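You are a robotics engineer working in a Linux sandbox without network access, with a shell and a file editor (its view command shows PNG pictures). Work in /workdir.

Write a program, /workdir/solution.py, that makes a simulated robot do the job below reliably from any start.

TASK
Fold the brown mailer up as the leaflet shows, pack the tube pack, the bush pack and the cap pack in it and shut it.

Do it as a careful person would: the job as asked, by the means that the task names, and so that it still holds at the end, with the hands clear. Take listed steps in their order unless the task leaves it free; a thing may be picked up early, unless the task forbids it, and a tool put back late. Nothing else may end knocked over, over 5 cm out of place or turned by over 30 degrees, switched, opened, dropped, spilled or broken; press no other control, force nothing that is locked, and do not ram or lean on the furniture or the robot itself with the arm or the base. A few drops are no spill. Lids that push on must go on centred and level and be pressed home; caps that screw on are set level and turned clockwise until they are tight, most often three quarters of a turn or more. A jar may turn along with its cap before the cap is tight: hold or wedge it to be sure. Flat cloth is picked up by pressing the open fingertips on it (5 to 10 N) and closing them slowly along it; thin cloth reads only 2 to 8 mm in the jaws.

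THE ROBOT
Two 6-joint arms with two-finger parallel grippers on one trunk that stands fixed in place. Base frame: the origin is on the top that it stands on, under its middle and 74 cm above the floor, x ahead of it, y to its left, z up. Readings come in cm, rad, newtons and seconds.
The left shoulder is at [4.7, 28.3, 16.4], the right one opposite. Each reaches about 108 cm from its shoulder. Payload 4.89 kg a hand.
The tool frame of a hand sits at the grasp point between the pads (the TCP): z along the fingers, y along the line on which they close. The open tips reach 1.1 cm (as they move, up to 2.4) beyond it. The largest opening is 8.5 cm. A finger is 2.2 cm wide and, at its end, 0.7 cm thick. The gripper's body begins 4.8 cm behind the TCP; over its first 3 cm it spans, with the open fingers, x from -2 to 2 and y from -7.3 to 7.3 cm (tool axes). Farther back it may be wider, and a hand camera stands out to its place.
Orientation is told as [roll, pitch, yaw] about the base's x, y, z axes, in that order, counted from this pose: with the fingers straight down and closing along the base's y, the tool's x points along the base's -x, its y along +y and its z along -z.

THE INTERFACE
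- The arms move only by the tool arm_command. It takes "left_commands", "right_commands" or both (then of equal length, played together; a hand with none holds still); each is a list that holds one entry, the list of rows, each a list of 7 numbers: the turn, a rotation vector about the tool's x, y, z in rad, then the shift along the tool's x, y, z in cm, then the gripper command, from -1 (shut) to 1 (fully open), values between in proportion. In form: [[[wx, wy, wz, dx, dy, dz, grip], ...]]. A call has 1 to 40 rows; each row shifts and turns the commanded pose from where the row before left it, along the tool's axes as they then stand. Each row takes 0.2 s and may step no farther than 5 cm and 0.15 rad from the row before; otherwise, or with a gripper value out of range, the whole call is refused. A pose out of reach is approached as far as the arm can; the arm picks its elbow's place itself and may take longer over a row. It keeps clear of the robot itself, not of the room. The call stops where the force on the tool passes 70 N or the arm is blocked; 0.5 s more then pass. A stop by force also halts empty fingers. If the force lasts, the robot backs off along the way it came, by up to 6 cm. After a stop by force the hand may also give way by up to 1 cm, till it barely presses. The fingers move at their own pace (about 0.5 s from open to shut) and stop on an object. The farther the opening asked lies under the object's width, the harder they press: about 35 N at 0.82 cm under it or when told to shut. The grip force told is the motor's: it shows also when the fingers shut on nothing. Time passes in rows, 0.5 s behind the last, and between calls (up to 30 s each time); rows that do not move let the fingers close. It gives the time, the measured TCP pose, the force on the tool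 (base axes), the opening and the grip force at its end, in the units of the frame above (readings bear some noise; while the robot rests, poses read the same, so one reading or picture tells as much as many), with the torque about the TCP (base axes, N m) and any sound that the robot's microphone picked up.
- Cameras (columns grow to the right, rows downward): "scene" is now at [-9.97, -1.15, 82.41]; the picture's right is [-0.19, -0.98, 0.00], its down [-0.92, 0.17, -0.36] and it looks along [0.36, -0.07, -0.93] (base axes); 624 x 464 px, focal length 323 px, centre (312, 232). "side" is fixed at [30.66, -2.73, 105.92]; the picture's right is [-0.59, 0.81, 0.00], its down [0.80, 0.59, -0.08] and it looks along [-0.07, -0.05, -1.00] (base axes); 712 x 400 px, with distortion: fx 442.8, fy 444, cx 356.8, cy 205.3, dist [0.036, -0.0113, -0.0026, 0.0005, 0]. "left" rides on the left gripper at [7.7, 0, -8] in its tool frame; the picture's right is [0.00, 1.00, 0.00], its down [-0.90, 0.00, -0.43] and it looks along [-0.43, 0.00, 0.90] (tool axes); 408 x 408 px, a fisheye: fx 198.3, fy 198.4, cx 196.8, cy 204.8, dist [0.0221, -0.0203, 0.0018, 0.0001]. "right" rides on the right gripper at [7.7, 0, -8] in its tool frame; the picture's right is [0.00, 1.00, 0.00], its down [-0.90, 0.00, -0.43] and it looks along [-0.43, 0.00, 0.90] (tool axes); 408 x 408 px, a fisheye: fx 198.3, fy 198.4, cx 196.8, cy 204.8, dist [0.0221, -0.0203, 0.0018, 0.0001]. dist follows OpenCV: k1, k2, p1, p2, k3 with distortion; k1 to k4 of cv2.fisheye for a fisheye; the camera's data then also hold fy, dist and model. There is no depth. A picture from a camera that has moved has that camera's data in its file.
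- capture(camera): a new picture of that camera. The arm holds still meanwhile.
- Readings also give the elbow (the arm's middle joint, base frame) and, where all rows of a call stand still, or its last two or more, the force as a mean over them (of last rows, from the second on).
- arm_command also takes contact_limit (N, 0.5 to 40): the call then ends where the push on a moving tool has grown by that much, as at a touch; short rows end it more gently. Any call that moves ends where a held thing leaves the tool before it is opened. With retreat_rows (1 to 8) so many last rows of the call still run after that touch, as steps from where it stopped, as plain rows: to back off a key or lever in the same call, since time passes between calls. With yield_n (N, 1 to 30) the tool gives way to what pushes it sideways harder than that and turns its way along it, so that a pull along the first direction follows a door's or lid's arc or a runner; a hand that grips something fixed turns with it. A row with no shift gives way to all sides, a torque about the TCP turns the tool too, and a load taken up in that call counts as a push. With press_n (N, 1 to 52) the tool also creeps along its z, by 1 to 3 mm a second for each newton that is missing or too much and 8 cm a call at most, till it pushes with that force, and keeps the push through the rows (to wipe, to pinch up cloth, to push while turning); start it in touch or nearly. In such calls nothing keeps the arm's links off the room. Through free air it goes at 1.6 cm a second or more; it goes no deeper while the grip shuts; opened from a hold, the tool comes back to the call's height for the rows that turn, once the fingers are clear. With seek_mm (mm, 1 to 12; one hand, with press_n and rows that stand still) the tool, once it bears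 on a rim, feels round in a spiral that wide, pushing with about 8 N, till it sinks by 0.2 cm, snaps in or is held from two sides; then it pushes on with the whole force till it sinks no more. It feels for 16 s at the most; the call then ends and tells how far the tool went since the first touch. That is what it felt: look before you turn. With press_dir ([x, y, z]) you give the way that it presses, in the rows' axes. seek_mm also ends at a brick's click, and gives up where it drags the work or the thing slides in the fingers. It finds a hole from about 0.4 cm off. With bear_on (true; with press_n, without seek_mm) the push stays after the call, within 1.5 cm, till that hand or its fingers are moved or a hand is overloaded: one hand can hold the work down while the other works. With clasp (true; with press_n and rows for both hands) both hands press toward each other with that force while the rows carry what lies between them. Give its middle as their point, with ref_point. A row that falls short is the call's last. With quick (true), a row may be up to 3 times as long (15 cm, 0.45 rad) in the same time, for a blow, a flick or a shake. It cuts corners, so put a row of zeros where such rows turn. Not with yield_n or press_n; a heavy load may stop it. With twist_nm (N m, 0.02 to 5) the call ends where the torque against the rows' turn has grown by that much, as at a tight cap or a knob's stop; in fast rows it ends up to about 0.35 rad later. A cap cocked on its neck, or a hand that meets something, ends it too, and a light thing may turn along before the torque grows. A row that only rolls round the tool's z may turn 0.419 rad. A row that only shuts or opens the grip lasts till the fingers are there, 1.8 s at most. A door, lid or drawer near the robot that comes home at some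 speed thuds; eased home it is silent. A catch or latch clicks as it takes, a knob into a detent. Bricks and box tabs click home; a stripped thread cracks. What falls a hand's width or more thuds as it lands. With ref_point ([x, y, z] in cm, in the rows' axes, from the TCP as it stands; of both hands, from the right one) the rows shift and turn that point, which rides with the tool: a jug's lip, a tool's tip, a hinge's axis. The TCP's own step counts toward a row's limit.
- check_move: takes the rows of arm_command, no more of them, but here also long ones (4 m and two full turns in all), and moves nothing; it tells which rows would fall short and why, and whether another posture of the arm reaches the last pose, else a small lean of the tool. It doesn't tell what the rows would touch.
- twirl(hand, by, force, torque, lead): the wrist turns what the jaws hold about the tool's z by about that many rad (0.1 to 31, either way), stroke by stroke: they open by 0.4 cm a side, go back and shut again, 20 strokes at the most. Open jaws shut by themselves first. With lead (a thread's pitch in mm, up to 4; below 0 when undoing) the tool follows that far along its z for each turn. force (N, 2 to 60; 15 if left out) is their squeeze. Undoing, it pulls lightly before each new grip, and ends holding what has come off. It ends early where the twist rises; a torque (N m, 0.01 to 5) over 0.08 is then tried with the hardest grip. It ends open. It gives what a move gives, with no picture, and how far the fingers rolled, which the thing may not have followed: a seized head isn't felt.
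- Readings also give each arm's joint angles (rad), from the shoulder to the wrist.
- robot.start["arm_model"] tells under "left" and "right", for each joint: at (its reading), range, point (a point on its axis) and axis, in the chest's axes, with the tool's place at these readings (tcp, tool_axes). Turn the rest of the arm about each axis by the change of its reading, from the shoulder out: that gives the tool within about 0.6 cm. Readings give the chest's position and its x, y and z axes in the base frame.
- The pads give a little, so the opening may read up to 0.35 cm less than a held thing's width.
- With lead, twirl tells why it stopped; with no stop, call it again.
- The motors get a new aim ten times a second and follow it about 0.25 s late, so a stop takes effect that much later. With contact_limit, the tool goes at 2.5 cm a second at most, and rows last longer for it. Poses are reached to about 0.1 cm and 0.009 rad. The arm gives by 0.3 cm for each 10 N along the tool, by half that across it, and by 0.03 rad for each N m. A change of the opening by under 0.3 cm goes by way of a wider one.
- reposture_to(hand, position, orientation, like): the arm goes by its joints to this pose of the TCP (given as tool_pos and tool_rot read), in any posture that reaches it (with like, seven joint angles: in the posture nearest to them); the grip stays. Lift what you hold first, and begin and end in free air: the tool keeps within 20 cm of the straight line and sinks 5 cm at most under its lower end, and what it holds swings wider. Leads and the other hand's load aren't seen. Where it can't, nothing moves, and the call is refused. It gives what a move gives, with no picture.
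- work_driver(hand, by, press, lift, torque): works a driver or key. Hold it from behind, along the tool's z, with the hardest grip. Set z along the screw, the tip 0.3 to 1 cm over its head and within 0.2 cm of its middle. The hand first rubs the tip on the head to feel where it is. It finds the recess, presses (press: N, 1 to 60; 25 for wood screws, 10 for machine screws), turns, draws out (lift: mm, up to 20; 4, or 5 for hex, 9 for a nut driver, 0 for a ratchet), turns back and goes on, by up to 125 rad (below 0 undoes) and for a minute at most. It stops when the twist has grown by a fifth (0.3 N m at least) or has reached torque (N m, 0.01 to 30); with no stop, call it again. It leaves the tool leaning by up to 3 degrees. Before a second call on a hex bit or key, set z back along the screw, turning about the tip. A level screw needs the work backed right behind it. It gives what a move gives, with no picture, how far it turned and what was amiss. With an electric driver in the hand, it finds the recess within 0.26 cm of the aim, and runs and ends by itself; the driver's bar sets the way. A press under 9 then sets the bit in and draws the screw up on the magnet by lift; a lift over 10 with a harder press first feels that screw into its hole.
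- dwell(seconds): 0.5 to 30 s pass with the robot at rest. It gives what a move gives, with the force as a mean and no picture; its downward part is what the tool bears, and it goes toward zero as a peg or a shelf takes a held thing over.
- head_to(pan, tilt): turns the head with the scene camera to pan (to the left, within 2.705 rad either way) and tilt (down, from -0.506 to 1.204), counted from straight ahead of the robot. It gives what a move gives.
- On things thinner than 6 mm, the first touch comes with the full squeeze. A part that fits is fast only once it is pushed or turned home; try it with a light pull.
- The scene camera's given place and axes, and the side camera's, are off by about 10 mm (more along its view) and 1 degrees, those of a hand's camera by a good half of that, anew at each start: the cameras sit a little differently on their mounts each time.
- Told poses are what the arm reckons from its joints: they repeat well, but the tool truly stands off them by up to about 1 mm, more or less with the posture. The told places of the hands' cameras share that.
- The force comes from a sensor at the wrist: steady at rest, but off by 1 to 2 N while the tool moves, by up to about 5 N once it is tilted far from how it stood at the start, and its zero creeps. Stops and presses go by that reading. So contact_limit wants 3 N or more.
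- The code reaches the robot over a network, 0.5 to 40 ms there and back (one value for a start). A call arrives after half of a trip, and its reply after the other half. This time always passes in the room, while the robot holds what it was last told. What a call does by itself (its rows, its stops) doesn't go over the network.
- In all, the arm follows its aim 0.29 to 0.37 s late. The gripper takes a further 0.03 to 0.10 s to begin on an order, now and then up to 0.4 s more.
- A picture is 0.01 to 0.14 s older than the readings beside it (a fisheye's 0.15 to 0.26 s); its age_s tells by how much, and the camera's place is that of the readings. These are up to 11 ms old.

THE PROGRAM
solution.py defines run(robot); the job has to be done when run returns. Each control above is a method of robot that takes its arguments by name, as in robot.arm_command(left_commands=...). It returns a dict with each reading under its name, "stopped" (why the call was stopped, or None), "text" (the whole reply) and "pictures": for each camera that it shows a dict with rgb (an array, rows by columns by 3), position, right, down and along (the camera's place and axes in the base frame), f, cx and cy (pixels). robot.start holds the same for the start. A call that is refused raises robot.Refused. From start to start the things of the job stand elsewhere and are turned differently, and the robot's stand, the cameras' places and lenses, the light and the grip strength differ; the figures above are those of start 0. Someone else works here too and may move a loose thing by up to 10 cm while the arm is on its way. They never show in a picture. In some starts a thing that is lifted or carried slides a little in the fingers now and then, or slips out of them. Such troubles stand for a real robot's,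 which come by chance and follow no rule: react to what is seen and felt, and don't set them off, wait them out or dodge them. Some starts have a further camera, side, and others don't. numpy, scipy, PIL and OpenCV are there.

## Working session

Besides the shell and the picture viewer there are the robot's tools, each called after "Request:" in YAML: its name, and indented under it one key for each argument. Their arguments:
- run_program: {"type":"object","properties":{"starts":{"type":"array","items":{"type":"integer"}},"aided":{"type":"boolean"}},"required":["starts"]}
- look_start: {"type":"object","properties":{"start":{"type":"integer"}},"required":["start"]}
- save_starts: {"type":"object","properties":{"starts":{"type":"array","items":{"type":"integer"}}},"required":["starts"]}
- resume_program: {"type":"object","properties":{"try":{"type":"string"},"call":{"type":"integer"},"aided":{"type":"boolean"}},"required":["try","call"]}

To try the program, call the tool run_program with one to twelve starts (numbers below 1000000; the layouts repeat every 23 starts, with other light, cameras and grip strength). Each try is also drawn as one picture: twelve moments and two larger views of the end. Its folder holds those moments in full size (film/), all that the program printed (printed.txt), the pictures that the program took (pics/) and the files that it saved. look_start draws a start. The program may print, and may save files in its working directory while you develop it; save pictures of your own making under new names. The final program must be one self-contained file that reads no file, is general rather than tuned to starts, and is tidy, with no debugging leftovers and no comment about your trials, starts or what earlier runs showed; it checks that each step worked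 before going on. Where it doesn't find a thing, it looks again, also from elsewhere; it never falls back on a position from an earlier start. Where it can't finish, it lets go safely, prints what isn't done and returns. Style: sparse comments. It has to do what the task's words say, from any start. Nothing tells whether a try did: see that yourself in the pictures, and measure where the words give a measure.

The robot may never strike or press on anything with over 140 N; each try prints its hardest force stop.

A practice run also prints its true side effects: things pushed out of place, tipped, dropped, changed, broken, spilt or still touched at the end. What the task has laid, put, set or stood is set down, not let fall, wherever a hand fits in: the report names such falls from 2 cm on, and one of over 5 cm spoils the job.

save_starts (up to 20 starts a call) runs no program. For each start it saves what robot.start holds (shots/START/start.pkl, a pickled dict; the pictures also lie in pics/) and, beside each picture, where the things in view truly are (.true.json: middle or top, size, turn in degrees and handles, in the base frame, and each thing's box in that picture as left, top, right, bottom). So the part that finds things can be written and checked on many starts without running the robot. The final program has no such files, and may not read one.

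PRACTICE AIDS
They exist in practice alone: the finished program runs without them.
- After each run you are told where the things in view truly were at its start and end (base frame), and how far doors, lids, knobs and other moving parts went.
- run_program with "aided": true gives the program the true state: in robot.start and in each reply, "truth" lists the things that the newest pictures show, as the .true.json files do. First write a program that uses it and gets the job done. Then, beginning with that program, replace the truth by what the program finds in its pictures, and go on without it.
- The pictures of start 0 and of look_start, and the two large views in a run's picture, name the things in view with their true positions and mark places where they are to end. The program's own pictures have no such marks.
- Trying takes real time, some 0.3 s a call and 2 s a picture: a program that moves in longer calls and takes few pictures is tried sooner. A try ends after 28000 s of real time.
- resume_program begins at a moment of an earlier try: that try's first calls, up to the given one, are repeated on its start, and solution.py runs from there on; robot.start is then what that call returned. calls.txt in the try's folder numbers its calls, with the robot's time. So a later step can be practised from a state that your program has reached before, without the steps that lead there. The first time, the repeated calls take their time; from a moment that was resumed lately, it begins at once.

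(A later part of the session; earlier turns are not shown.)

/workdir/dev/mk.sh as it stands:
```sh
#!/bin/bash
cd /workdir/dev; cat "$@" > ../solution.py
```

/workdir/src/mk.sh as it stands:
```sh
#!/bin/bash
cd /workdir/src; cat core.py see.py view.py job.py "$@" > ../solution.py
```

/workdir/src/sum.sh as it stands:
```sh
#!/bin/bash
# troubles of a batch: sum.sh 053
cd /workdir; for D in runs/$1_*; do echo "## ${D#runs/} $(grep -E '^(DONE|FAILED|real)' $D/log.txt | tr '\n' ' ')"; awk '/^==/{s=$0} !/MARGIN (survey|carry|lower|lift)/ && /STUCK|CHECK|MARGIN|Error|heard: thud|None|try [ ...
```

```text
truly, at the end (base frame, cm): brown mailer middle [17.5, 0.0, 0.2], turned 90.0 degrees; tube pack middle [13.5, 0.1, 1.2], turned 90.0 degrees; brown mailer inside top [17.1, 0.0, 0.3], turned 90.0 degrees; bush pack middle [18.6, 4.5, 1.2], turned -87.0 degrees; cap pack middle [18.7, -4.3, 1.2], turned 90.0 degrees; brown mailer left wall top middle [17.6, -10.0, 6.7], turned to 90.3 degrees (shut 90.0, open 0.0); brown mailer right wall top middle [17.5, 10.0, 6.7], turned to 88.1 degrees (shut 90.0, open 0.0); brown mailer left front ear middle [21.2, -10.0, 3.5], turned to 89.5 degrees (shut 90.0, open 0.0); brown mailer right front ear middle [21.1, 10.0, 3.5], turned to 89.5 degrees (shut 90.0, open 0.0); brown mailer left outer wall middle [17.6, -10.4, 3.4], turned to 89.6 degrees (shut 90.0, open 0.0); brown mailer left lid wing middle [17.6, -9.3, 4.2], turned to 88.7 degrees (shut 90.0, open 0.0); brown mailer right outer wall middle [17.5, 10.3, 3.4], turned to 89.6 degrees (shut 90.0, open 0.0); brown mailer right lid wing middle [17.5, 9.2, 4.2], turned to 88.8 degrees (shut 90.0, open 0.0); brown mailer left inner wall middle [17.6, -9.7, 3.5], turned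 to 89.3 degrees (shut 90.0, open 0.0); brown mailer right inner wall middle [17.5, 9.6, 3.5], turned to 91.5 degrees (shut 90.0, open 0.0); brown mailer left back ear middle [14.4, -10.1, 3.2], turned to 89.5 degrees (shut 90.0, open 0.0)
truly, parts that move: brown mailer front wall turns from 90 (shut) to 0 (open) degrees: 0 at the start, -17.7 to 147.3 on the way, 84.4 at the end; brown mailer right front ear turns from 90 (shut) to 0 (open) degrees: -0 at the start, -25.7 to 149.3 on the way, 89.5 at the end; brown mailer left front ear turns from 90 (shut) to 0 (open) degrees: -0 at the start, -25.7 to 148.3 on the way, 89.5 at the end; brown mailer right inner wall turns from 90 (shut) to 0 (open) degrees: 0 at the start, 0 to 143.4 on the way, 91.5 at the end; brown mailer right wall top turns from 90 (shut) to 0 (open) degrees: 0 at the start, -0.1 to 93.8 on the way, 88.1 at the end; brown mailer right outer wall turns from 90 (shut) to 0 (open) degrees: -0 at the start, -0 to 90.6 on the way, 89.6 at the end; brown mailer left outer wall turns from 90 (shut) to 0 (open) degrees: -0 at the start, -2 to 90.4 on the way, 89.6 at the end; brown mailer left wall top turns from 90 (shut) to 0 (open) degrees: 0 at the start, -0.3 to 93 on the way, 90.3 at the end

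start 1007: the program ran to its end; ended at 739 s after 424 calls; force stops 0; side effects: none; picture: runs/068_start1007/film.png
truly, at the start (base frame, cm): brown mailer middle [15.3, 12.6, 0.2], turned -89.0 degrees; tube pack middle [24.0, 43.8, 0.9], turned 179.0 degrees; brown mailer inside top [15.7, 12.6, 0.3], turned -89.0 degrees; bush pack middle [19.2, -30.7, 0.9], turned 74.0 degrees; cap pack middle [31.7, -16.2, 0.9], turned 1.0 degrees; leaflet middle [59.3, 13.3, 13.3], turned -90.0 degrees; brown mailer tuck flap middle [42.1, 13.2, 0.2], turned to -0.0 degrees (shut 90.0, open 0.0); bench bin middle [63.5, 61.0, 3.0], turned -87.0 degrees; brown mailer right lid wing middle [33.8, 1.4, 0.2], turned to 0.0 degrees (shut 90.0, open 0.0); brown mailer lid middle [33.5, 13.0, 0.2], turned to -0.0 degrees (shut 90.0, open 0.0); brown mailer right back ear middle [24.6, 0.2, 0.2], turned to 0.0 degrees (shut 90.0, open 0.0); brown mailer back wall middle [24.5, 12.8, 0.2], turned to -0.0 degrees (shut 90.0, open 0.0); brown mailer left lid wing middle [33.3, 24.6, 0.2], turned to 0.0 degrees (shut 90.0, open 0.0); supply carton middle [63.5, -41.0, 5.0], turned -94.0 degrees
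truly, at the end (base frame, cm): brown mailer middle [17.6, 0.0, 0.2], turned 90.0 degrees; tube pack middle [13.6, 0.1, 1.2], turned -90.0 degrees; brown mailer inside top [17.2, 0.0, 0.3], turned 90.0 degrees; bush pack middle [18.5, 4.7, 1.2], turned 92.0 degrees; cap pack middle [19.0, -4.3, 1.2], turned -92.0 degrees; leaflet middle [59.3, 13.3, 13.3], turned -90.0 degrees; brown mailer right wall top middle [17.6, 10.0, 6.7], turned to 83.6 degrees (shut 90.0, open 0.0); brown mailer left wall top middle [17.6, -10.0, 6.7], turned to 88.2 degrees (shut 90.0, open 0.0); brown mailer right front ear middle [21.2, 10.0, 3.5], turned to 89.5 degrees (shut 90.0, open 0.0); brown mailer left front ear middle [21.2, -10.0, 3.5], turned to 89.5 degrees (shut 90.0, open 0.0); supply carton middle [63.5, -41.0, 5.0], turned -94.0 degrees; brown mailer right outer wall middle [17.6, 10.4, 3.4], turned to 89.6 degrees (shut 90.0, open 0.0); brown mailer right lid wing middle [17.6, 9.2, 4.2], turned to 88.9 degrees (shut 90.0, open 0.0); brown mailer left outer wall middle [17.6, -10.4, 3.4], turned to 89.6 degrees (shut 90.0, open 0.0); brown mailer left lid wing middle [17.6, -9.2, 4.2], turned to 88.9 degrees (shut 90.0, open 0.0); brown mailer right inner wall middle [17.6, 9.6, 3.5], turned to 95.9 degrees (shut 90.0, open 0.0)
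truly, parts that move: brown mailer tuck flap turns from 90 (shut) to 0 (open) degrees: -0 at the start, -0 to 109.5 on the way, 89.7 at the end; brown mailer right lid wing turns from 90 (shut) to 0 (open) degrees: 0 at the start, 0 to 96.7 on the way, 88.9 at the end; brown mailer lid turns from 90 (shut) to 0 (open) degrees: -0 at the start, -0.7 to 89.6 on the way, 89.6 at the end; brown mailer right back ear turns from 90 (shut) to 0 (open) degrees: 0 at the start, -0.2 to 126.8 on the way, 89.5 at the end; brown mailer back wall turns from 90 (shut) to 0 (open) degrees: -0 at the start, -0.1 to 137.3 on the way, 91.2 at the end; brown mailer left lid wing turns from 90 (shut) to 0 (open) degrees: 0 at the start, 0 to 97.4 on the way, 88.9 at the end; brown mailer left back ear turns from 90 (shut) to 0 (open) degrees: 0 at the start, 0 to 130.1 on the way, 89.5 at the end; brown mailer right inner wall turns from 90 (shut) to 0 (open) degrees: 0 at the start, 0 to 143.6 on the way, 95.9 at the end

start 1008: the program ran to its end; ended at 639 s after 366 calls; force stops 0; side effects: none; picture: runs/068_start1008/film.png
truly, at the start (base frame, cm): brown mailer middle [20.8, -0.7, 0.2], turned 92.0 degrees; tube pack middle [23.5, -35.9, 0.9], turned 177.0 degrees; brown mailer inside top [20.4, -0.7, 0.3], turned 92.0 degrees; bush pack middle [31.1, 32.9, 0.9], turned 94.0 degrees; cap pack middle [8.5, 29.1, 0.9], turned 14.0 degrees; brown mailer left front ear middle [30.2, -13.1, 0.2], turned to -0.0 degrees (shut 90.0, open 0.0); brown mailer front wall middle [29.9, -0.4, 0.2], turned to 0.0 degrees (shut 90.0, open 0.0); brown mailer right front ear middle [29.4, 12.2, 0.2], turned to -0.0 degrees (shut 90.0, open 0.0); brown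 mailer right inner wall middle [20.1, 20.0, 0.2], turned to 0.0 degrees (shut 90.0, open 0.0); brown mailer right wall top middle [20.2, 16.4, 0.2], turned to 0.0 degrees (shut 90.0, open 0.0)
truly, at the end (base frame, cm): brown mailer middle [17.9, -0.2, 0.2], turned 89.0 degrees; tube pack middle [13.8, -0.3, 1.2], turned 89.0 degrees; brown mailer inside top [17.5, -0.2, 0.3], turned 89.0 degrees; bush pack middle [18.7, 4.3, 1.2], turned -90.0 degrees; cap pack middle [18.6, -4.6, 1.2], turned 89.0 degrees; brown mailer right wall top middle [18.1, 9.8, 6.7], turned to 86.2 degrees (shut 90.0, open 0.0); brown mailer left wall top middle [17.7, -10.2, 6.7], turned to 89.9 degrees (shut 90.0, open 0.0); brown mailer left front ear middle [21.3, -10.3, 3.5], turned to 89.5 degrees (shut 90.0, open 0.0); brown mailer right front ear middle [21.7, 9.8, 3.5], turned to 89.5 degrees (shut 90.0, open 0.0); brown mailer right outer wall middle [18.1, 10.2, 3.4], turned to 89.6 degrees (shut 90.0, open 0.0); brown mailer left outer wall middle [17.7, -10.5, 3.4], turned to 89.6 degrees (shut 90.0, open 0.0); brown mailer right lid wing middle [17.9, 9.1, 4.2], turned to 88.9 degrees (shut 90.0, open 0.0); brown mailer left lid wing middle [17.6, -9.4, 4.2], turned to 89.0 degrees (shut 90.0, open 0.0); brown mailer right inner wall middle [18.1, 9.5, 3.5], turned to 93.3 degrees (shut 90.0, open 0.0); brown mailer left inner wall middle [17.7, -9.8, 3.5], turned to 89.5 degrees (shut 90.0, open 0.0); brown mailer right back ear middle [14.8, 9.9, 3.3], turned to 89.5 degrees (shut 90.0, open 0.0)
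truly, parts that move: brown mailer left front ear turns from 90 (shut) to 0 (open) degrees: -0 at the start, -24.6 to 149.7 on the way, 89.5 at the end; brown mailer front wall turns from 90 (shut) to 0 (open) degrees: 0 at the start, -17.7 to 147 on the way, 84.3 at the end; brown mailer right front ear turns from 90 (shut) to 0 (open) degrees: -0 at the start, -24.6 to 150.2 on the way, 89.5 at the end; brown mailer right inner wall turns from 90 (shut) to 0 (open) degrees: 0 at the start, 0 to 143 on the way, 93.3 at the end; brown mailer right wall top turns from 90 (shut) to 0 (open) degrees: 0 at the start, -0.3 to 93 on the way, 86.2 at the end; brown mailer left wall top turns from 90 (shut) to 0 (open) degrees: 0 at the start, -0.4 to 92 on the way, 89.9 at the end; brown mailer left outer wall turns from 90 (shut) to 0 (open) degrees: -0 at the start, -0 to 90.4 on the way, 89.6 at the end; brown mailer left inner wall turns from 90 (shut) to 0 (open) degrees: 0 at the start, 0 to 143 on the way, 89.5 at the end

start 1009: the program ran to its end; ended at 826 s after 481 calls; force stops 0; side effects: none; picture: runs/068_start1009/film.png
truly, at the start (base frame, cm): brown mailer middle [14.5, 8.3, 0.2], turned -81.0 degrees; tube pack middle [27.1, 36.3, 0.9], turned 84.0 degrees; brown mailer inside top [14.9, 8.4, 0.3], turned -81.0 degrees; bush pack middle [29.8, -13.9, 0.9], turned 74.0 degrees; cap pack middle [14.6, -28.3, 0.9], turned 18.0 degrees; leaflet middle [57.0, 14.0, 13.3], turned -94.0 degrees; brown mailer right lid wing middle [34.4, -0.1, 0.2], turned to 0.0 degrees (shut 90.0, open 0.0); brown mailer tuck flap middle [41.0, 12.7, 0.2], turned to -0.0 degrees (shut 90.0, open 0.0); bench bin middle [63.5, 61.0, 3.0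], turned -87.0 degrees; supply carton middle [63.5, -41.0, 5.0], turned -94.0 degrees; brown mailer lid middle [32.4, 11.3, 0.2], turned to -0.0 degrees (shut 90.0, open 0.0); brown mailer right back ear middle [25.5, -2.6, 0.2], turned to 0.0 degrees (shut 90.0, open 0.0); brown mailer back wall middle [23.6, 9.8, 0.2], turned to -0.0 degrees (shut 90.0, open 0.0)
truly, at the end (base frame, cm): brown mailer middle [17.9, 0.0, 0.2], turned 91.0 degrees; tube pack middle [13.9, 0.3, 1.2], turned -89.0 degrees; brown mailer inside top [17.5, 0.0, 0.3], turned 91.0 degrees; bush pack middle [18.9, 4.8, 1.2], turned -88.0 degrees; cap pack middle [19.1, -4.3, 1.2], turned -90.0 degrees; leaflet middle [57.0, 14.0, 13.3], turned -94.0 degrees; brown mailer left wall top middle [18.0, -10.0, 6.7], turned to 89.1 degrees (shut 90.0, open 0.0); brown mailer right wall top middle [17.8, 10.0, 6.7], turned to 86.6 degrees (shut 90.0, open 0.0); brown mailer left front ear middle [21.6, -10.0, 3.5], turned to 89.5 degrees (shut 90.0, open 0.0); brown mailer right front ear middle [21.4, 10.0, 3.5], turned to 89.5 degrees (shut 90.0, open 0.0); supply carton middle [63.5, -41.0, 5.0], turned -94.0 degrees; brown mailer left outer wall middle [18.1, -10.4, 3.4], turned to 89.6 degrees (shut 90.0, open 0.0); brown mailer left lid wing middle [18.1, -9.3, 4.2], turned to 88.8 degrees (shut 90.0, open 0.0); brown mailer right outer wall middle [17.8, 10.3, 3.4], turned to 89.6 degrees (shut 90.0, open 0.0); brown mailer right lid wing middle [17.8, 9.2, 4.2], turned to 89.0 degrees (shut 90.0, open 0.0); brown mailer left inner wall middle [18.0, -9.7, 3.5], turned to 90.5 degrees (shut 90.0, open 0.0)
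truly, parts that move: brown mailer right lid wing turns from 90 (shut) to 0 (open) degrees: 0 at the start, 0 to 96.9 on the way, 89 at the end; brown mailer tuck flap turns from 90 (shut) to 0 (open) degrees: -0 at the start, -0 to 107.1 on the way, 90.1 at the end; brown mailer lid turns from 90 (shut) to 0 (open) degrees: -0 at the start, -0.2 to 89 on the way, 89 at the end; brown mailer right back ear turns from 90 (shut) to 0 (open) degrees: 0 at the start, -0.5 to 127 on the way, 89.5 at the end; brown mailer back wall turns from 90 (shut) to 0 (open) degrees: -0 at the start, -0.1 to 137.9 on the way, 91.2 at the end; brown mailer left lid wing turns from 90 (shut) to 0 (open) degrees: 0 at the start, 0 to 96.1 on the way, 88.8 at the end; brown mailer left back ear turns from 90 (shut) to 0 (open) degrees: 0 at the start, 0 to 127.3 on the way, 89.5 at the end; brown mailer right inner wall turns from 90 (shut) to 0 (open) degrees: 0 at the start, 0 to 141.7 on the way, 92.8 at the end

start 1010: the program ran to its end; ended at 697 s after 415 calls; force stops 0; side effects: none; picture: runs/068_start1010/film.png
truly, at the start (base frame, cm): brown mailer middle [27.4, -4.3, 0.2], turned 116.0 degrees; tube pack middle [25.0, -44.5, 0.9], turned 5.0 degrees; brown mailer inside top [27.1, -4.5, 0.3], turned 116.0 degrees; bush pack middle [4.4, 23.5, 0.9], turned 28.0 degrees; cap pack middle [18.6, 29.6, 0.9], turned 84.0 degrees; brown mailer right front ear middle [29.9, 11.0, 0.2], turned to -0.0 degrees (shut 90.0, open 0.0); brown mailer left front ear middle [41.1, -11.6, 0.2], turned to -0.0 degrees (shut 90.0, open 0.0); brown mailer left inner wall middle [36.6, -22.9, 0.2], turned to 0.0 degrees (shut 90.0, open 0.0); brown mailer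 front wall middle [35.6, -0.3, 0.2], turned to 0.0 degrees (shut 90.0, open 0.0); brown mailer left wall top middle [35.0, -19.7, 0.2], turned to 0.0 degrees (shut 90.0, open 0.0); brown mailer left outer wall middle [33.4, -16.5, 0.2], turned to -0.0 degrees (shut 90.0, open 0.0); brown mailer right outer wall middle [21.4, 7.9, 0.2], turned to -0.0 degrees (shut 90.0, open 0.0); brown mailer right wall top middle [19.8, 11.1, 0.2], turned to 0.0 degrees (shut 90.0, open 0.0); brown mailer right inner wall middle [18.3, 14.3, 0.2], turned to 0.0 degrees (shut 90.0, open 0.0)
truly, at the end (base frame, cm): brown mailer middle [18.4, -0.1, 0.2], turned 90.0 degrees; tube pack middle [14.4, -0.1, 1.2], turned -90.0 degrees; brown mailer inside top [18.0, -0.1, 0.3], turned 90.0 degrees; bush pack middle [19.2, -3.9, 1.2], turned -89.0 degrees; cap pack middle [19.3, 4.3, 1.2], turned -88.0 degrees; brown mailer left wall top middle [18.5, -10.1, 6.7], turned to 89.0 degrees (shut 90.0, open 0.0); brown mailer right wall top middle [18.4, 10.0, 6.7], turned to 86.6 degrees (shut 90.0, open 0.0); brown mailer left front ear middle [22.1, -10.0, 3.5], turned to 89.5 degrees (shut 90.0, open 0.0); brown mailer right front ear middle [22.0, 10.0, 3.5], turned to 89.5 degrees (shut 90.0, open 0.0); brown mailer left outer wall middle [18.5, -10.4, 3.4], turned to 89.5 degrees (shut 90.0, open 0.0); brown mailer right outer wall middle [18.4, 10.3, 3.4], turned to 89.6 degrees (shut 90.0, open 0.0); brown mailer left lid wing middle [18.2, -9.3, 4.2], turned to 89.0 degrees (shut 90.0, open 0.0); brown mailer left inner wall middle [18.5, -9.7, 3.5], turned to 90.4 degrees (shut 90.0, open 0.0); brown mailer right lid wing middle [18.0, 9.2, 4.2], turned to 89.0 degrees (shut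 90.0, open 0.0); brown mailer right inner wall middle [18.4, 9.6, 3.5], turned to 92.9 degrees (shut 90.0, open 0.0); brown mailer left back ear middle [15.1, -10.1, 3.4], turned to 89.5 degrees (shut 90.0, open 0.0)
truly, parts that move: brown mailer right front ear turns from 90 (shut) to 0 (open) degrees: -0 at the start, -23.7 to 151.1 on the way, 89.5 at the end; brown mailer left front ear turns from 90 (shut) to 0 (open) degrees: -0 at the start, -23.7 to 151.3 on the way, 89.5 at the end; brown mailer left inner wall turns from 90 (shut) to 0 (open) degrees: 0 at the start, 0 to 143.2 on the way, 90.4 at the end; brown mailer front wall turns from 90 (shut) to 0 (open) degrees: 0 at the start, -17.7 to 146.7 on the way, 84.3 at the end; brown mailer left wall top turns from 90 (shut) to 0 (open) degrees: 0 at the start, -0.3 to 92 on the way, 89 at the end; brown mailer left outer wall turns from 90 (shut) to 0 (open) degrees: -0 at the start, -0 to 90.4 on the way, 89.5 at the end; brown mailer right outer wall turns from 90 (shut) to 0 (open) degrees: -0 at the start, -2.1 to 90.4 on the way, 89.6 at the end; brown mailer right wall top turns from 90 (shut) to 0 (open) degrees: 0 at the start, -0.2 to 93 on the way, 86.6 at the end

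start 1011: the program ran to its end; ended at 696 s after 397 calls; force stops 0; side effects: none; picture: runs/068_start1011/film.png
truly, at the start (base frame, cm): brown mailer middle [24.3, 2.3, 0.2], turned 98.0 degrees; tube pack middle [22.5, -30.3, 0.9], turned 122.0 degrees; brown mailer inside top [23.9, 2.2, 0.3], turned 98.0 degrees; bush pack middle [19.7, 36.3, 0.9], turned 66.0 degrees; cap pack middle [32.7, 33.8, 0.9], turned -84.0 degrees; brown mailer left front ear middle [35.0, -8.9, 0.2], turned to -0.0 degrees (shut 90.0, open 0.0); brown mailer front wall middle [33.3, 3.6, 0.2], turned to 0.0 degrees (shut 90.0, open 0.0); brown mailer left outer wall middle [26.2, -11.2, 0.2], turned to -0.0 degrees (shut 90.0, open 0.0); brown mailer left wall top middle [26.7, -14.7, 0.2], turned to 0.0 degrees (shut 90.0, open 0.0); brown mailer left inner wall middle [27.2, -18.2, 0.2], turned to 0.0 degrees (shut 90.0, open 0.0)
truly, at the end (base frame, cm): brown mailer middle [17.3, -0.2, 0.2], turned 89.0 degrees; tube pack middle [13.3, 0.4, 1.2], turned 89.0 degrees; brown mailer inside top [16.9, -0.2, 0.3], turned 89.0 degrees; bush pack middle [18.5, 4.4, 1.2], turned -89.0 degrees; cap pack middle [18.4, -4.7, 1.2], turned -92.0 degrees; brown mailer left wall top middle [17.2, -10.2, 6.7], turned to 88.2 degrees (shut 90.0, open 0.0); brown mailer left front ear middle [20.8, -10.3, 3.5], turned to 89.6 degrees (shut 90.0, open 0.0); brown mailer right wall top middle [17.4, 9.8, 6.7], turned to 85.3 degrees (shut 90.0, open 0.0); brown mailer right front ear middle [21.0, 9.8, 3.5], turned to 89.5 degrees (shut 90.0, open 0.0); brown mailer left outer wall middle [17.2, -10.6, 3.4], turned to 89.6 degrees (shut 90.0, open 0.0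); brown mailer left lid wing middle [17.2, -9.5, 4.1], turned to 89.0 degrees (shut 90.0, open 0.0); brown mailer right outer wall middle [17.4, 10.1, 3.4], turned to 89.6 degrees (shut 90.0, open 0.0); brown mailer left inner wall middle [17.2, -9.9, 3.5], turned to 91.2 degrees (shut 90.0, open 0.0); brown mailer right lid wing middle [17.4, 9.0, 4.1], turned to 88.8 degrees (shut 90.0, open 0.0); brown mailer right inner wall middle [17.4, 9.4, 3.5], turned to 94.3 degrees (shut 90.0, open 0.0); brown mailer left back ear middle [14.0, -10.2, 3.2], turned to 89.5 degrees (shut 90.0, open 0.0)
truly, parts that move: brown mailer left front ear turns from 90 (shut) to 0 (open) degrees: -0 at the start, -26.9 to 148.1 on the way, 89.6 at the end; brown mailer front wall turns from 90 (shut) to 0 (open) degrees: 0 at the start, -19.4 to 147.8 on the way, 84 at the end; brown mailer left outer wall turns from 90 (shut) to 0 (open) degrees: -0 at the start, -0 to 90.5 on the way, 89.6 at the end; brown mailer left wall top turns from 90 (shut) to 0 (open) degrees: 0 at the start, -0.4 to 93.4 on the way, 88.2 at the end; brown mailer left inner wall turns from 90 (shut) to 0 (open) degrees: 0 at the start, 0 to 146.2 on the way, 91.2 at the end; brown mailer right front ear turns from 90 (shut) to 0 (open) degrees: -0 at the start, -26.9 to 148.7 on the way, 89.5 at the end; brown mailer right outer wall turns from 90 (shut) to 0 (open) degrees: -0 at the start, -2.5 to 90.5 on the way, 89.6 at the end; brown mailer right wall top turns from 90 (shut) to 0 (open) degrees: 0 at the start, -0.3 to 92.2 on the way, 85.3 at the end
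```

```bash
cd /workdir; src/sum.sh 068 12; cd src; ./mk.sh; for D in ../runs/068_*; do echo "$(basename $D) $(grep -E 'heard' $D/log.txt | grep -o -E 'heard.*' | tr '\n' '|')"; done
```

```text
## 068_start1000 DONE t=773 real 1544 
  == roll a side wall over the ears try 0 #156 t=280
      STUCK the tabs did not click
  == roll a side wall over the ears try 1 #197 t=358
  == pack the tube pack try 1 #303 t=529
## 068_start1001 DONE t=677 real 1373 
  == pack the tube pack try 1 #256 t=432
## 068_start1002 DONE t=625 real 1304 
## 068_start1003 DONE t=694 real 1431 
  == pack the tube pack try 0 #204 t=355
      plan tube 20,-38,114 None 0.8s
      find tube 26 None None
  == pack the tube pack try 1 #224 t=381
      plan tube 21,-38,114 None 0.7s
  == pack the tube pack try 2 #243 t=405
  == pack the tube pack try 3 #268 t=438
  == pack the cap pack try 1 #347 t=555
## 068_start1004 DONE t=661 real 1345 
  == raise the back wall try 0 #53 t=75
      MARGIN grab+2 left 7 16 0.1 [ 40.9 -10.2  13.6]
      MARGIN grab+2 right 7 16 0.1 [ 30.8 -17.9  21.6]
  == pack the cap pack try 0 #286 t=483
      find cap 33 None None
      STUCK the cap pack is not seen where it was
  == pack the cap pack try 1 #299 t=500
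  == pack the cap pack try 2 #324 t=526
## 068_start1005 DONE t=711 real 1423 
## 068_start1006 DONE t=668 real 1352 
  == pack the bush pack try 0 #230 t=414
      STUCK the bush pack is not in the jaws
  == pack the bush pack try 1 #247 t=435
      find bush 29 None None
  == pack the cap pack try 1 #308 t=529
## 068_start1007 DONE t=739 real 1517 
## 068_start1008 DONE t=639 real 1291 
  == pack the cap pack try 0 #259 t=453
      STUCK the cap pack is not in the jaws
  == pack the cap pack try 1 #276 t=478
      find cap 32 None None
## 068_start1009 DONE t=826 real 1663 
  == pack the bush pack try 0 #325 t=573
      STUCK the bush pack is not in the jaws
  == pack the bush pack try 1 #342 t=598
      find bush 41 None None
      MARGIN release+2 right 0 7 0.3 [ 32.3 -23.9   2.2]
      MARGIN release+3 right 0 4 0.3 [ 32.3 -23.9   5.2]
      MARGIN park+6 right 0 28 0.3 [ 32.3 -23.9  12.2]
  == pack the bush pack try 2 #381 t=653
  == fold the tuck flap try 0 #425 t=717
      MARGIN fold_tuck+11 right 18 19 0.2 [20.  -4.4 16.8]
      MARGIN fold_tuck+12 right 0 4 0.2 [20.  -4.4 16.8]
## 068_start1010 DONE t=697 real 1388 
  == pack the cap pack try 1 #283 t=504
      STUCK the cap pack is not in the jaws
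  == pack the cap pack try 2 #300 t=525
      find cap 35 None None
  == pack the cap pack try 3 #338 t=566
## 068_start1011 DONE t=696 real 1399 
  == pack the bush pack try 1 #298 t=522
068_start1000 heard: click, click |heard: click, click |
068_start1001 heard: click, click |heard: click, click |
068_start1002 heard: click, click |heard: click, click |
068_start1003 heard: click, click |heard: click, click |
068_start1004 heard: click, click |heard: click, click |
068_start1005 heard: click, click |heard: click, click |
068_start1006 heard: click, click |heard: click, click |
068_start1007 heard: click, click |heard: click, click |
068_start1008 heard: click, click |heard: click, click |
068_start1009 heard: click, click |heard: click, click |
068_start1010 heard: click, click |heard: click, click |
068_start1011 heard: click, click |heard: click, click |
```

View /workdir/runs/068_start1007/film.png

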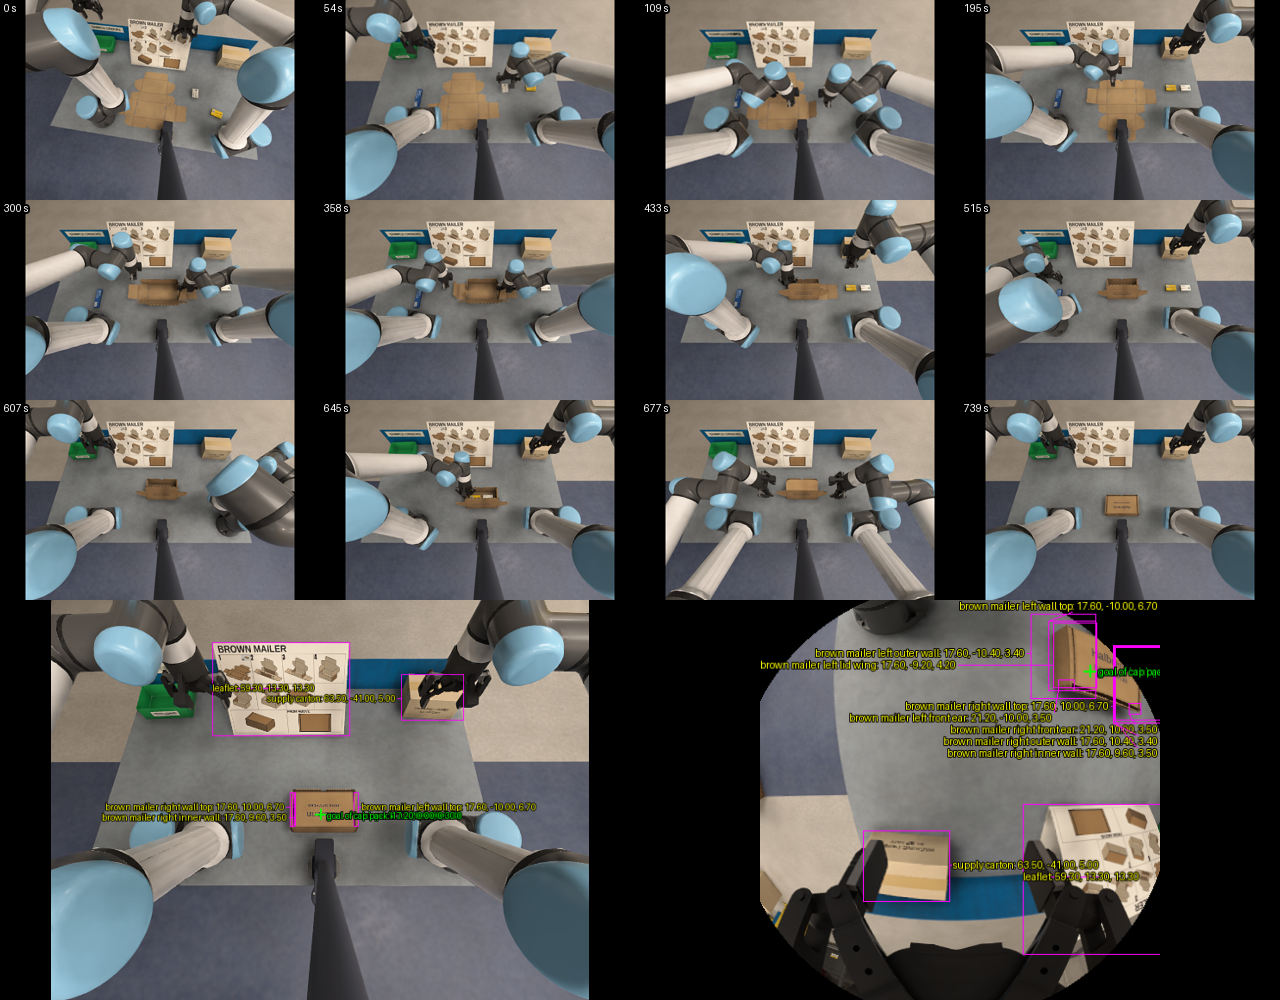

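```bash
cd /workdir; F='^#[0-9]+ [a-z_]+\+[0-9]+( [lr]( op[0-9.]+)?)+ *$'; grep -v -E "$F" runs/068_start1000/log.txt | sed -n '/turn in a back ear try 0/,/crease an inner wall try 0 #2/p' | cut -c1-130 | tail -75; echo; grep -v -E "$F" runs/068_start1003/log.txt | sed -n '/pack the tube pack try 0/,/try 3/p' | cut -c1-130
```

```text
#96 back_ear+15 r BE-=74   
#100 look 12 q0.93 err 0.06,0.12,0.1  ?BE-=75 
== turn in a front ear try 0 #100 t=177
#103 front_ear+10 r op0.32 FR=88 FE-=151   
#105 front_ear+12 r FE-=89   
#109 look 13 q0.93 err 0.05,0.11,0.4  ?FE-=90 
== turn in a back ear try 0 #109 t=198
#115 look 14 q0.93 err -0.05,0.05,-0.0   
#116 pin_flap+7 r e0.2,-0.0,1.2 F-6,-6,34 op7.00 @30.0,0.1,90   
#120 look 15 q0.93 err -0.01,0.06,-0.2   
#122 back_ear+12 l FR=92 BA=45 BE+=124   
#124 back_ear+15 l BE+=70   
#128 look 16 q0.92 err 0.01,0.08,-0.3  ?BE+=75 
== turn in a front ear try 0 #128 t=224
#130 front_ear+10 l F-4,1,4 BA=57 FE+=148   
#132 front_ear+12 l FE+=86   
#136 look 17 q0.92 err 0.07,0.08,-1.0  ?FE+=90 
== crease an inner wall try 0 #136 t=243
#139 lift+3 l F-3,1,12   
#141 lift+7 l e0.1,0.7,0.1 F0,24,10   
#142 lift+14 l e-0.0,0.0,0.3 F-1,1,13 @30.3,0.0,89 I+=96   
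#143 crease_inner+10 l BE+=74 T+=9 I+=144   
#144 crease_inner+11 l BE+=70 T+=1 I+=74   
#148 look 18 q0.90 err -0.02,0.02,-0.1  ?I+=76 
== raise a side wall try 0 #148 t=265
#149 crease_outer+4 l I+=84   
#150 crease_outer+5 l e0.0,0.3,0.1 F1,12,10 I+=93   
#151 crease_outer+6 l F0,4,1 FE+=90 BE+=90 O+=90 I+=74   
#152 crease_outer+7 l BE+=70 O+=42   
#156 look 19 q0.90 err -0.07,0.00,0.1  ?O+=43 
== roll a side wall over the ears try 0 #156 t=280
#157 free+3 r @30.6,-0.1,89 FE+=86 FE-=85   
#158 hold_lid+17 r FR=85   
#162 look 20 q0.91 err 0.01,0.12,0.6   
#163 hold_lid+20 r F-0,-1,5 op0.27 @32.1,-0.2,90 BA=81 LI=4 TU=8 O+=33   
#167 look 21 q0.88 err 0.06,0.11,-0.0   
#168 roll+18 l BE+=87 O+=78   
#169 roll+19 l BE+=76 O+=41   
#173 look 22 q0.88 err 0.03,0.08,-0.1   
#175 roll+25 l FE+=89 BE+=89 O+=88 T+=6 I+=123   
#177 roll+29 l op0.92 @31.8,-0.1,90 O+=90 T+=58   
#178 seat+2 l e0.1,-0.1,1.1 F-1,1,32 op0.92 T+=61 I+=119   
#179 seat+4 l e0.2,-0.1,1.4 F-5,3,45 op0.92 T+=66 I+=113   
#180 seat+5 l e-0.1,0.2,-0.3 F1,4,-8 op0.92 @31.5,0.1,90   
#181 seat+2 l e0.0,-0.0,1.0 F-8,-2,32 op0.92 @30.9,-0.2,90 LI=7 TU=4   
#182 seat+4 l e0.1,-0.1,1.4 F-7,2,44 op0.92 BA=84 T+=69 I+=111   
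#183 seat+5 l e-0.2,0.2,-0.4 F1,4,-8 op0.92 @30.7,0.1,90   
#184 seat+2 l e0.1,-0.1,0.8 F-3,-2,26 I+=108   
#185 seat+4 l e0.2,-0.1,1.4 F-9,0,45   
#186 seat+5 l T+=61 I+=117   
#187 seat+2 l e0.1,0.0,1.2 F-4,2,39 op0.92 @30.0,-0.2,90 BA=87 T+=67 I+=113   
#188 seat+4 l e0.1,0.0,1.2 F-3,3,40 op0.92 T+=70 I+=110   
#189 seat+5 l e-0.2,0.1,-0.3 F1,4,-5 op0.92 TU=0   
#190 roll+35 l @29.6,-0.1,90 BA=90 LI=3 T+=55   
   STUCK the tabs did not click
#191 withdraw+5 r BA=84   
#192 withdraw+5 l @32.0,-0.7,85 BA=77 FE+=86 BE+=77 O+=50 T+=39 I+=75   
#197 look 23 q0.93 err 0.19,-0.15,-0.3   
== roll a side wall over the ears try 1 #197 t=358
#201 look 24 q0.93 err 0.20,-0.14,-0.3  ?BA=77 
#206 look 25 q0.92 err 0.17,-0.09,-0.7   
#207 hold_lid+20 r op0.27 @32.7,-1.1,84 BA=84 TU=6 BE+=81   
#211 look 26 q0.91 err 0.11,0.10,0.2   
#212 roll+18 l BE+=87 O+=76   
#213 roll+19 l BE+=82 O+=50   
#217 look 27 q0.90 err 0.07,0.11,0.3   
#219 roll+25 l @32.3,-1.1,84 FE+=89 BE+=89 O+=88 T+=45 I+=86   
#221 roll+29 l e-0.0,-0.1,0.2 F-1,-5,7 op0.92 BA=87 O+=90 T+=60 I+=120   
#222 seat+2 l e0.1,-0.1,0.9 F-3,-3,29 op0.92 T+=77 I+=103   
#223 seat+4 l e0.2,-0.1,1.3 F-5,0,42 op0.92 T+=85 I+=95  heard: click, click 
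#224 seat+5 l e-0.2,0.3,-0.5 F2,4,-8 op0.95 @31.8,-0.6,84 TU=3   
#225 seat+2 l e0.1,-0.1,0.7 F-4,-2,22 @31.8,-1.0,84   
#226 seat+4 l e0.2,-0.2,1.3 F-7,0,44 T+=90 I+=91   
#234 look 28 q0.94 err 0.22,0.13,-0.1   
== crease an inner wall try 0 #234 t=417

== pack the tube pack try 0 #204 t=355
#205 withdraw+5 l T+=87   
   plan tube 20,-38,114 None 0.8s
#206 park+6 l r e0.1,-0.1,-0.2   
#211 look 25 q0.89 err 0.04,0.31,0.4   
   find tube 25 20.5,-38.2,114 err 0.25,0.05,0.0 z0.9
   STOP stopped in row 4 (right hand): the force on the tool changed by as much as was asked; the 
#219 look 26 q0.89 err 0.07,0.30,0.6   
   find tube 26 None None
   find tube 26 20.7,-38.2,114 err 0.37,0.14,0.0 z0.9
#224 look 27 q0.91 err 0.14,0.27,0.7   
== pack the tube pack try 1 #224 t=381
   plan tube 21,-38,114 None 0.7s
#230 look 28 q0.89 err 0.06,0.30,0.4   
   find tube 28 20.6,-38.3,114 err 0.27,0.04,0.0 z0.9
   STOP stopped in row 4 (right hand): the force on the tool changed by as much as was asked; the 
#238 look 29 q0.89 err 0.08,0.30,0.5   
   find tube 29 25.6,-36.3,111 err 0.14,0.12,-1.0 z0.9
   find tube 29 25.6,-36.3,112 err 0.09,0.07,0.5 z0.9
#243 look 30 q0.91 err 0.13,0.27,0.6   
== pack the tube pack try 2 #243 t=405
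   plan tube 26,-36,112 left c0 t0 a-4 goal[31.8, -27.0, 90.0] r0 [0, 1] gate[33.0, -24.0] 1.8s
#246 carry+7 l e-0.1,0.0,0.2   
#250 look 31 q0.85 err 0.05,0.14,0.4   
   find tube 31 25.6,-36.3,112 err 0.14,0.12,0.5 z0.9
   STOP stopped in row 6 (left hand): the force on the tool changed by as much as was asked; the c
#263 look 32 q0.78 err 0.03,0.12,0.5   
   find tube 32 32.0,-26.9,90 err 0.30,0.15,0.0 z0.9
#268 look 33 q0.91 err 0.13,0.28,0.6   
== pack the tube pack try 3 #268 t=438
```

```bash
cd /workdir; grep -E "slide|STOP" runs/068_start1003/log.txt | sed -n 1,14p | cut -c1-150; for D in runs/06[0458]_*; do echo "${D#runs/}: $(awk '/roll a side wall/{printf " || "} /seat\+4/{n++; f=$0; sub(/.*F/,"",f); split(f,a,/[, ]/); o=""; if (match($0,/op[0-9.]+/)) o=substr($0,RSTART+3,RLENGTH-3); printf " %s%s", a[3], o} /click, click|heard: click/{printf " C"}' $D/log.txt)"; done | grep -v -E ': +\|\| +C [0-9.]+ [0-9.]+ +\|\| +C [0-9.]+ [0-9.]+$'
```

```text
#207 slide+22 r   
#212 slide+26 r   
   STOP stopped in row 4 (right hand): the force on the tool changed by as much as was asked; the 
#213 slide+27 r   
#214 slide+29 r   
#215 slide+30 r   
#226 slide+22 r   
#231 slide+26 r   
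   STOP stopped in row 4 (right hand): the force on the tool changed by as much as was asked; the 
#232 slide+27 r   
#233 slide+29 r   
#234 slide+30 r   
   STOP stopped in row 6 (left hand): the force on the tool changed by as much as was asked; the c
   STOP stopped in row 15 (right hand): the force on the tool changed by as much as was asked; the
060_start245:  ||  42.92 43.92 45 C 43.92 44 ||  42.96 C 45
060_start250:  ||  C 45.97 44 ||  42.97 C 43
060_start251:  ||  44.96 C 42 ||  43.96 C 44
060_start252:  ||  40.92 C 42.96 43 ||  C 43.92 43
060_start460:  ||  42.94 C 46 ||  C 44.97 45
060_start461:  ||  43.95 C 44 ||  C 44.95 44.45
060_start463:  ||  43.95 C 41 ||  C 40.95 44
060_start465:  ||  42.92 C 41 ||  C 41.96 43
060_start476:  ||  44.97 C 42 ||  C 42.97 43
064_start690:  ||  42.97 C 40.97 44 ||  C 44.01 44
064_start693:  ||  41.93 C 44 ||  42.96 C 45
064_start695: 
064_start698:  ||  43.00 C 44.52 ||  C 45.96 43
064_start699: 
064_start700:  ||  42.96 C 42 ||  C 43.96 46
064_start704:  ||  41.92 C 44 ||  C 44.95 45
064_start708:  ||  39.96 C 43 ||  44.06 C 44.06 45.45
064_start710:  ||  42.96 C 44 ||  C 42.96 44
065_start694:  ||  42.01 C 42 ||  44.95 C 42
065_start695:  ||  44.96 C 44 ||  C 42.96 45
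065_start696:  ||  38.97 C 45 ||  40.97 C 41
065_start699:  ||  40.96 39.93 C 45 ||  43.96 C 41
065_start701:  ||  54.68 56.68 59.48 56.51 ||  || 
065_start702:  ||  43.97 C 43 ||  41.97 C 45
065_start703:  ||  40.92 C 40.92 45 ||  C 42.99 44
065_start706: 
065_start707:  ||  41.94 44.94 44 42.97 C I+=91 ||  C 42.97 42.44
068_start1000:  ||  45.92 44.92 45 40.92 ||  42.92 C 44 ||  40.95 C 44
068_start1003:  ||  C 42.96  ||  C 42.96 45.44
068_start1004:  ||  42.94 C 43 ||  42.94 C 46
068_start1005:  ||  40.96 44.92 44 C 43.96 44 ||  C 43.96 44
068_start1008:  ||  43.96 C 41 ||  41.96 C 45
068_start1011:  ||  42.93 46.93 44 41.96 C 42 ||  42.93 C 43
```

```bash
cd /workdir; for r in 068_start1011 068_start1005 065_start707 068_start1002 068_start1006; do echo "## $r"; sed -n '/roll a side wall/,/hold_wall/p' runs/$r/log.txt | sed -n '1,/hold_wall/p' | grep -E "hold_lid\+(14|20)|roll\+(2[1-9])|seat|look" | grep -v -E "seat\+5 l *$" | tail -n +4 | cut -c1-110; done
```

```text
## 068_start1011
#172 look 22 q0.87 err 0.05,-0.03,0.3   
#173 roll+22 l   
#174 roll+25 l op3.53 FE+=90 BE+=90 O+=90 T+=6 I+=125   
#177 roll+29 l op0.93 @30.9,-0.6,92 T+=58 I+=121   
#178 seat+2 l e0.2,-0.2,1.0 F-2,3,34 op0.93 T+=61 I+=118   
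#179 seat+4 l e0.2,-0.2,1.3 F-5,4,42 op0.93 T+=70 I+=110   
#180 seat+5 l e-0.1,0.1,-0.4 F1,7,-7 op0.93 TU=5   
#181 seat+2 l e-0.0,-0.1,0.9 F-8,7,34 op0.93 @29.9,-0.6,92 LI=8 TU=2   
#182 seat+4 l e0.0,-0.2,1.3 F-10,7,46 op0.93 T+=74 I+=107   
#183 seat+5 l e-0.1,0.1,-0.4 F1,7,-7 op0.93 BA=85   
#184 seat+2 l e0.2,-0.2,0.8 F-4,2,27 @30.3,-0.5,92 LI=2 TU=5 T+=70   
#185 seat+4 l e0.3,-0.2,1.3 F-5,-0,44   
#186 seat+5 l BA=88 T+=61 I+=115   
#187 seat+2 l e0.2,-0.1,1.0 F-2,6,36 op0.93 @29.5,-0.7,92 T+=68 I+=112   
#188 seat+4 l e0.2,-0.1,1.2 F-2,6,41 op0.96 T+=80 I+=100  heard: click, click 
#189 seat+5 l e-0.1,0.1,-0.5 F0,7,-7 op0.96 LI=6 TU=1   
#190 seat+2 l e0.1,-0.1,0.7 F-2,2,25 @29.2,-0.6,92 T+=86 I+=95   
#191 seat+4 l e0.2,-0.2,1.2 F-5,3,42 T+=92 I+=88   
#192 seat+5 l LI=3   
## 068_start1005
#199 look 25 q0.87 err 0.02,-0.04,0.8   
#200 roll+22 l   
#201 roll+25 l F-2,-2,1 @30.3,-0.5,90 BA=86 FE+=89 BE+=89 O+=88 T+=6 I+=125   
#203 roll+29 l e0.0,-0.1,0.3 F0,-4,7 op0.96 T+=57 I+=122   
#204 seat+2 l e0.2,-0.1,0.9 F-4,-1,32 op0.92 T+=63 I+=116   
#205 seat+4 l e0.2,-0.1,1.2 F-4,-1,40 op0.96 T+=73 I+=108   
#206 seat+5 l e-0.1,0.2,-0.3 F-1,4,-4 op0.92 @29.8,-0.2,90 TU=3 T+=62 I+=117   
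#207 seat+2 l e-0.0,-0.1,1.0 F-9,-2,35 op0.92 @29.2,-0.5,91   
#208 seat+4 l e-0.0,-0.1,1.3 F-8,-1,44 op0.92 T+=74 I+=106   
#209 seat+5 l e-0.2,0.2,-0.4 F0,4,-5 op0.92 @29.1,-0.1,90 TU=0   
#210 seat+2 l e0.1,-0.1,0.8 F-5,-1,28 @29.2,-0.4,90 BA=89 T+=70 I+=109   
#211 seat+4 l e0.2,-0.1,1.3 F-6,1,44   
#212 seat+5 l T+=64 I+=115   
#213 seat+2 l e0.1,-0.0,0.8 F-5,2,28 op0.96 @28.6,-0.5,90 T+=80 I+=100  heard: click, click 
#214 seat+4 l e0.1,-0.0,1.2 F-7,4,43 op0.96 T+=87 I+=94   
#215 seat+5 l e-0.1,0.2,-0.3 F-0,4,-2 op0.96   
#216 seat+2 l e0.1,-0.1,0.7 F-3,0,24   
#217 seat+4 l e0.2,-0.1,1.2 F-8,-1,44 T+=90 I+=90   
## 065_start707
#167 roll+21 l e0.1,-0.2,0.6 F-0,-2,24 op1.25 T+=49 I+=126   
#168 seat+2 l e0.2,-0.2,1.0 F-4,1,38 op1.09 FR=81 T+=56 I+=122   
#169 seat+4 l e0.3,-0.1,1.1 F-3,-0,41 op0.94 T+=61 I+=119   
#170 seat+5 l e-0.1,0.1,-0.4 F0,3,-1 op0.94   
#171 seat+2 l e-0.0,-0.1,1.1 F-6,6,29 op0.94 @28.7,-0.7,91 LI=8 TU=1   
#172 seat+4 l e0.0,-0.2,1.5 F-8,4,44 op0.94 BA=88 LI=5 T+=69 I+=111   
#173 seat+5 l e-0.1,0.1,-0.2 F0,8,-9 op0.94 @28.5,-0.4,90   
#174 seat+2 l e0.1,-0.2,0.9 F-4,1,23 @29.6,-0.5,91 LI=1 TU=6   
#175 seat+4 l e0.2,-0.2,1.5 F-6,1,44 I+=107   
#176 seat+5 l LI=4 T+=59 I+=117   
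#177 seat+2 l e0.2,-0.0,0.8 F-5,2,29 op0.94 @28.6,-0.6,90 TU=2 T+=68 I+=112   
#178 seat+4 l e0.3,-0.0,1.2 F-6,3,42 op0.97 T+=81 I+=99  heard: click, click 
#179 seat+5 l e-0.0,0.1,-0.3 F0,5,-2 op0.94 BA=90   
#180 seat+2 l e0.1,-0.0,0.7 F-4,1,24 @28.3,-0.5,91 FR=84 T+=84   
#181 seat+4 l e0.2,-0.1,1.2 F-6,4,44 FE+=90 T+=90 I+=91   
#183 roll+27 l   
## 068_start1002
#172 look 22 q0.89 err -0.14,-0.07,-0.1   
#173 roll+22 l   
#174 roll+25 l FE+=90 BE+=90 O+=90 T+=6 I+=122   
#175 roll+29 l F0,4,9 op1.03 T+=56   
#176 seat+2 l e0.1,-0.0,0.8 F-5,6,30 op0.91 T+=80 I+=100  heard: click, click 
#177 seat+4 l e0.2,-0.0,1.1 F-7,8,44 op0.91 T+=86 I+=94   
#178 seat+5 l e-0.1,0.1,-0.4 F0,6,-4 op0.91 @30.0,-0.5,92 LI=8   
#179 seat+2 l e0.2,-0.1,0.7 F-4,3,28 @29.7,-0.7,92 LI=5   
#180 seat+4 l e0.3,-0.1,1.1 F-10,4,46 op1.44 T+=90 I+=91   
#181 seat+5 l F-0,2,-2   
## 068_start1006
#146 look 19 q0.89 err -0.11,0.02,0.2   
#147 roll+22 l F-2,3,0   
#148 roll+25 l F-0,4,-1 @29.8,-0.4,89 BA=86 BE+=89 O+=88 T+=6 I+=124   
#149 roll+29 l op0.95 T+=56   
#150 seat+2 l e0.3,-0.0,0.8 F-2,6,29 op0.95 T+=80 I+=100  heard: click, click 
#151 seat+4 l e0.4,-0.0,1.2 F-5,8,43 op0.95 T+=89 I+=92   
#152 seat+5 l e-0.0,0.2,-0.6 F-0,10,-9 op0.95 @29.4,0.0,89 TU=3   
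#153 seat+2 l e0.2,-0.1,0.6 F-3,3,25 @29.4,-0.3,89   
#154 seat+4 l e0.3,-0.1,1.2 F-7,4,42 T+=94 I+=87   
#155 seat+5 l F-0,3,-2   
```

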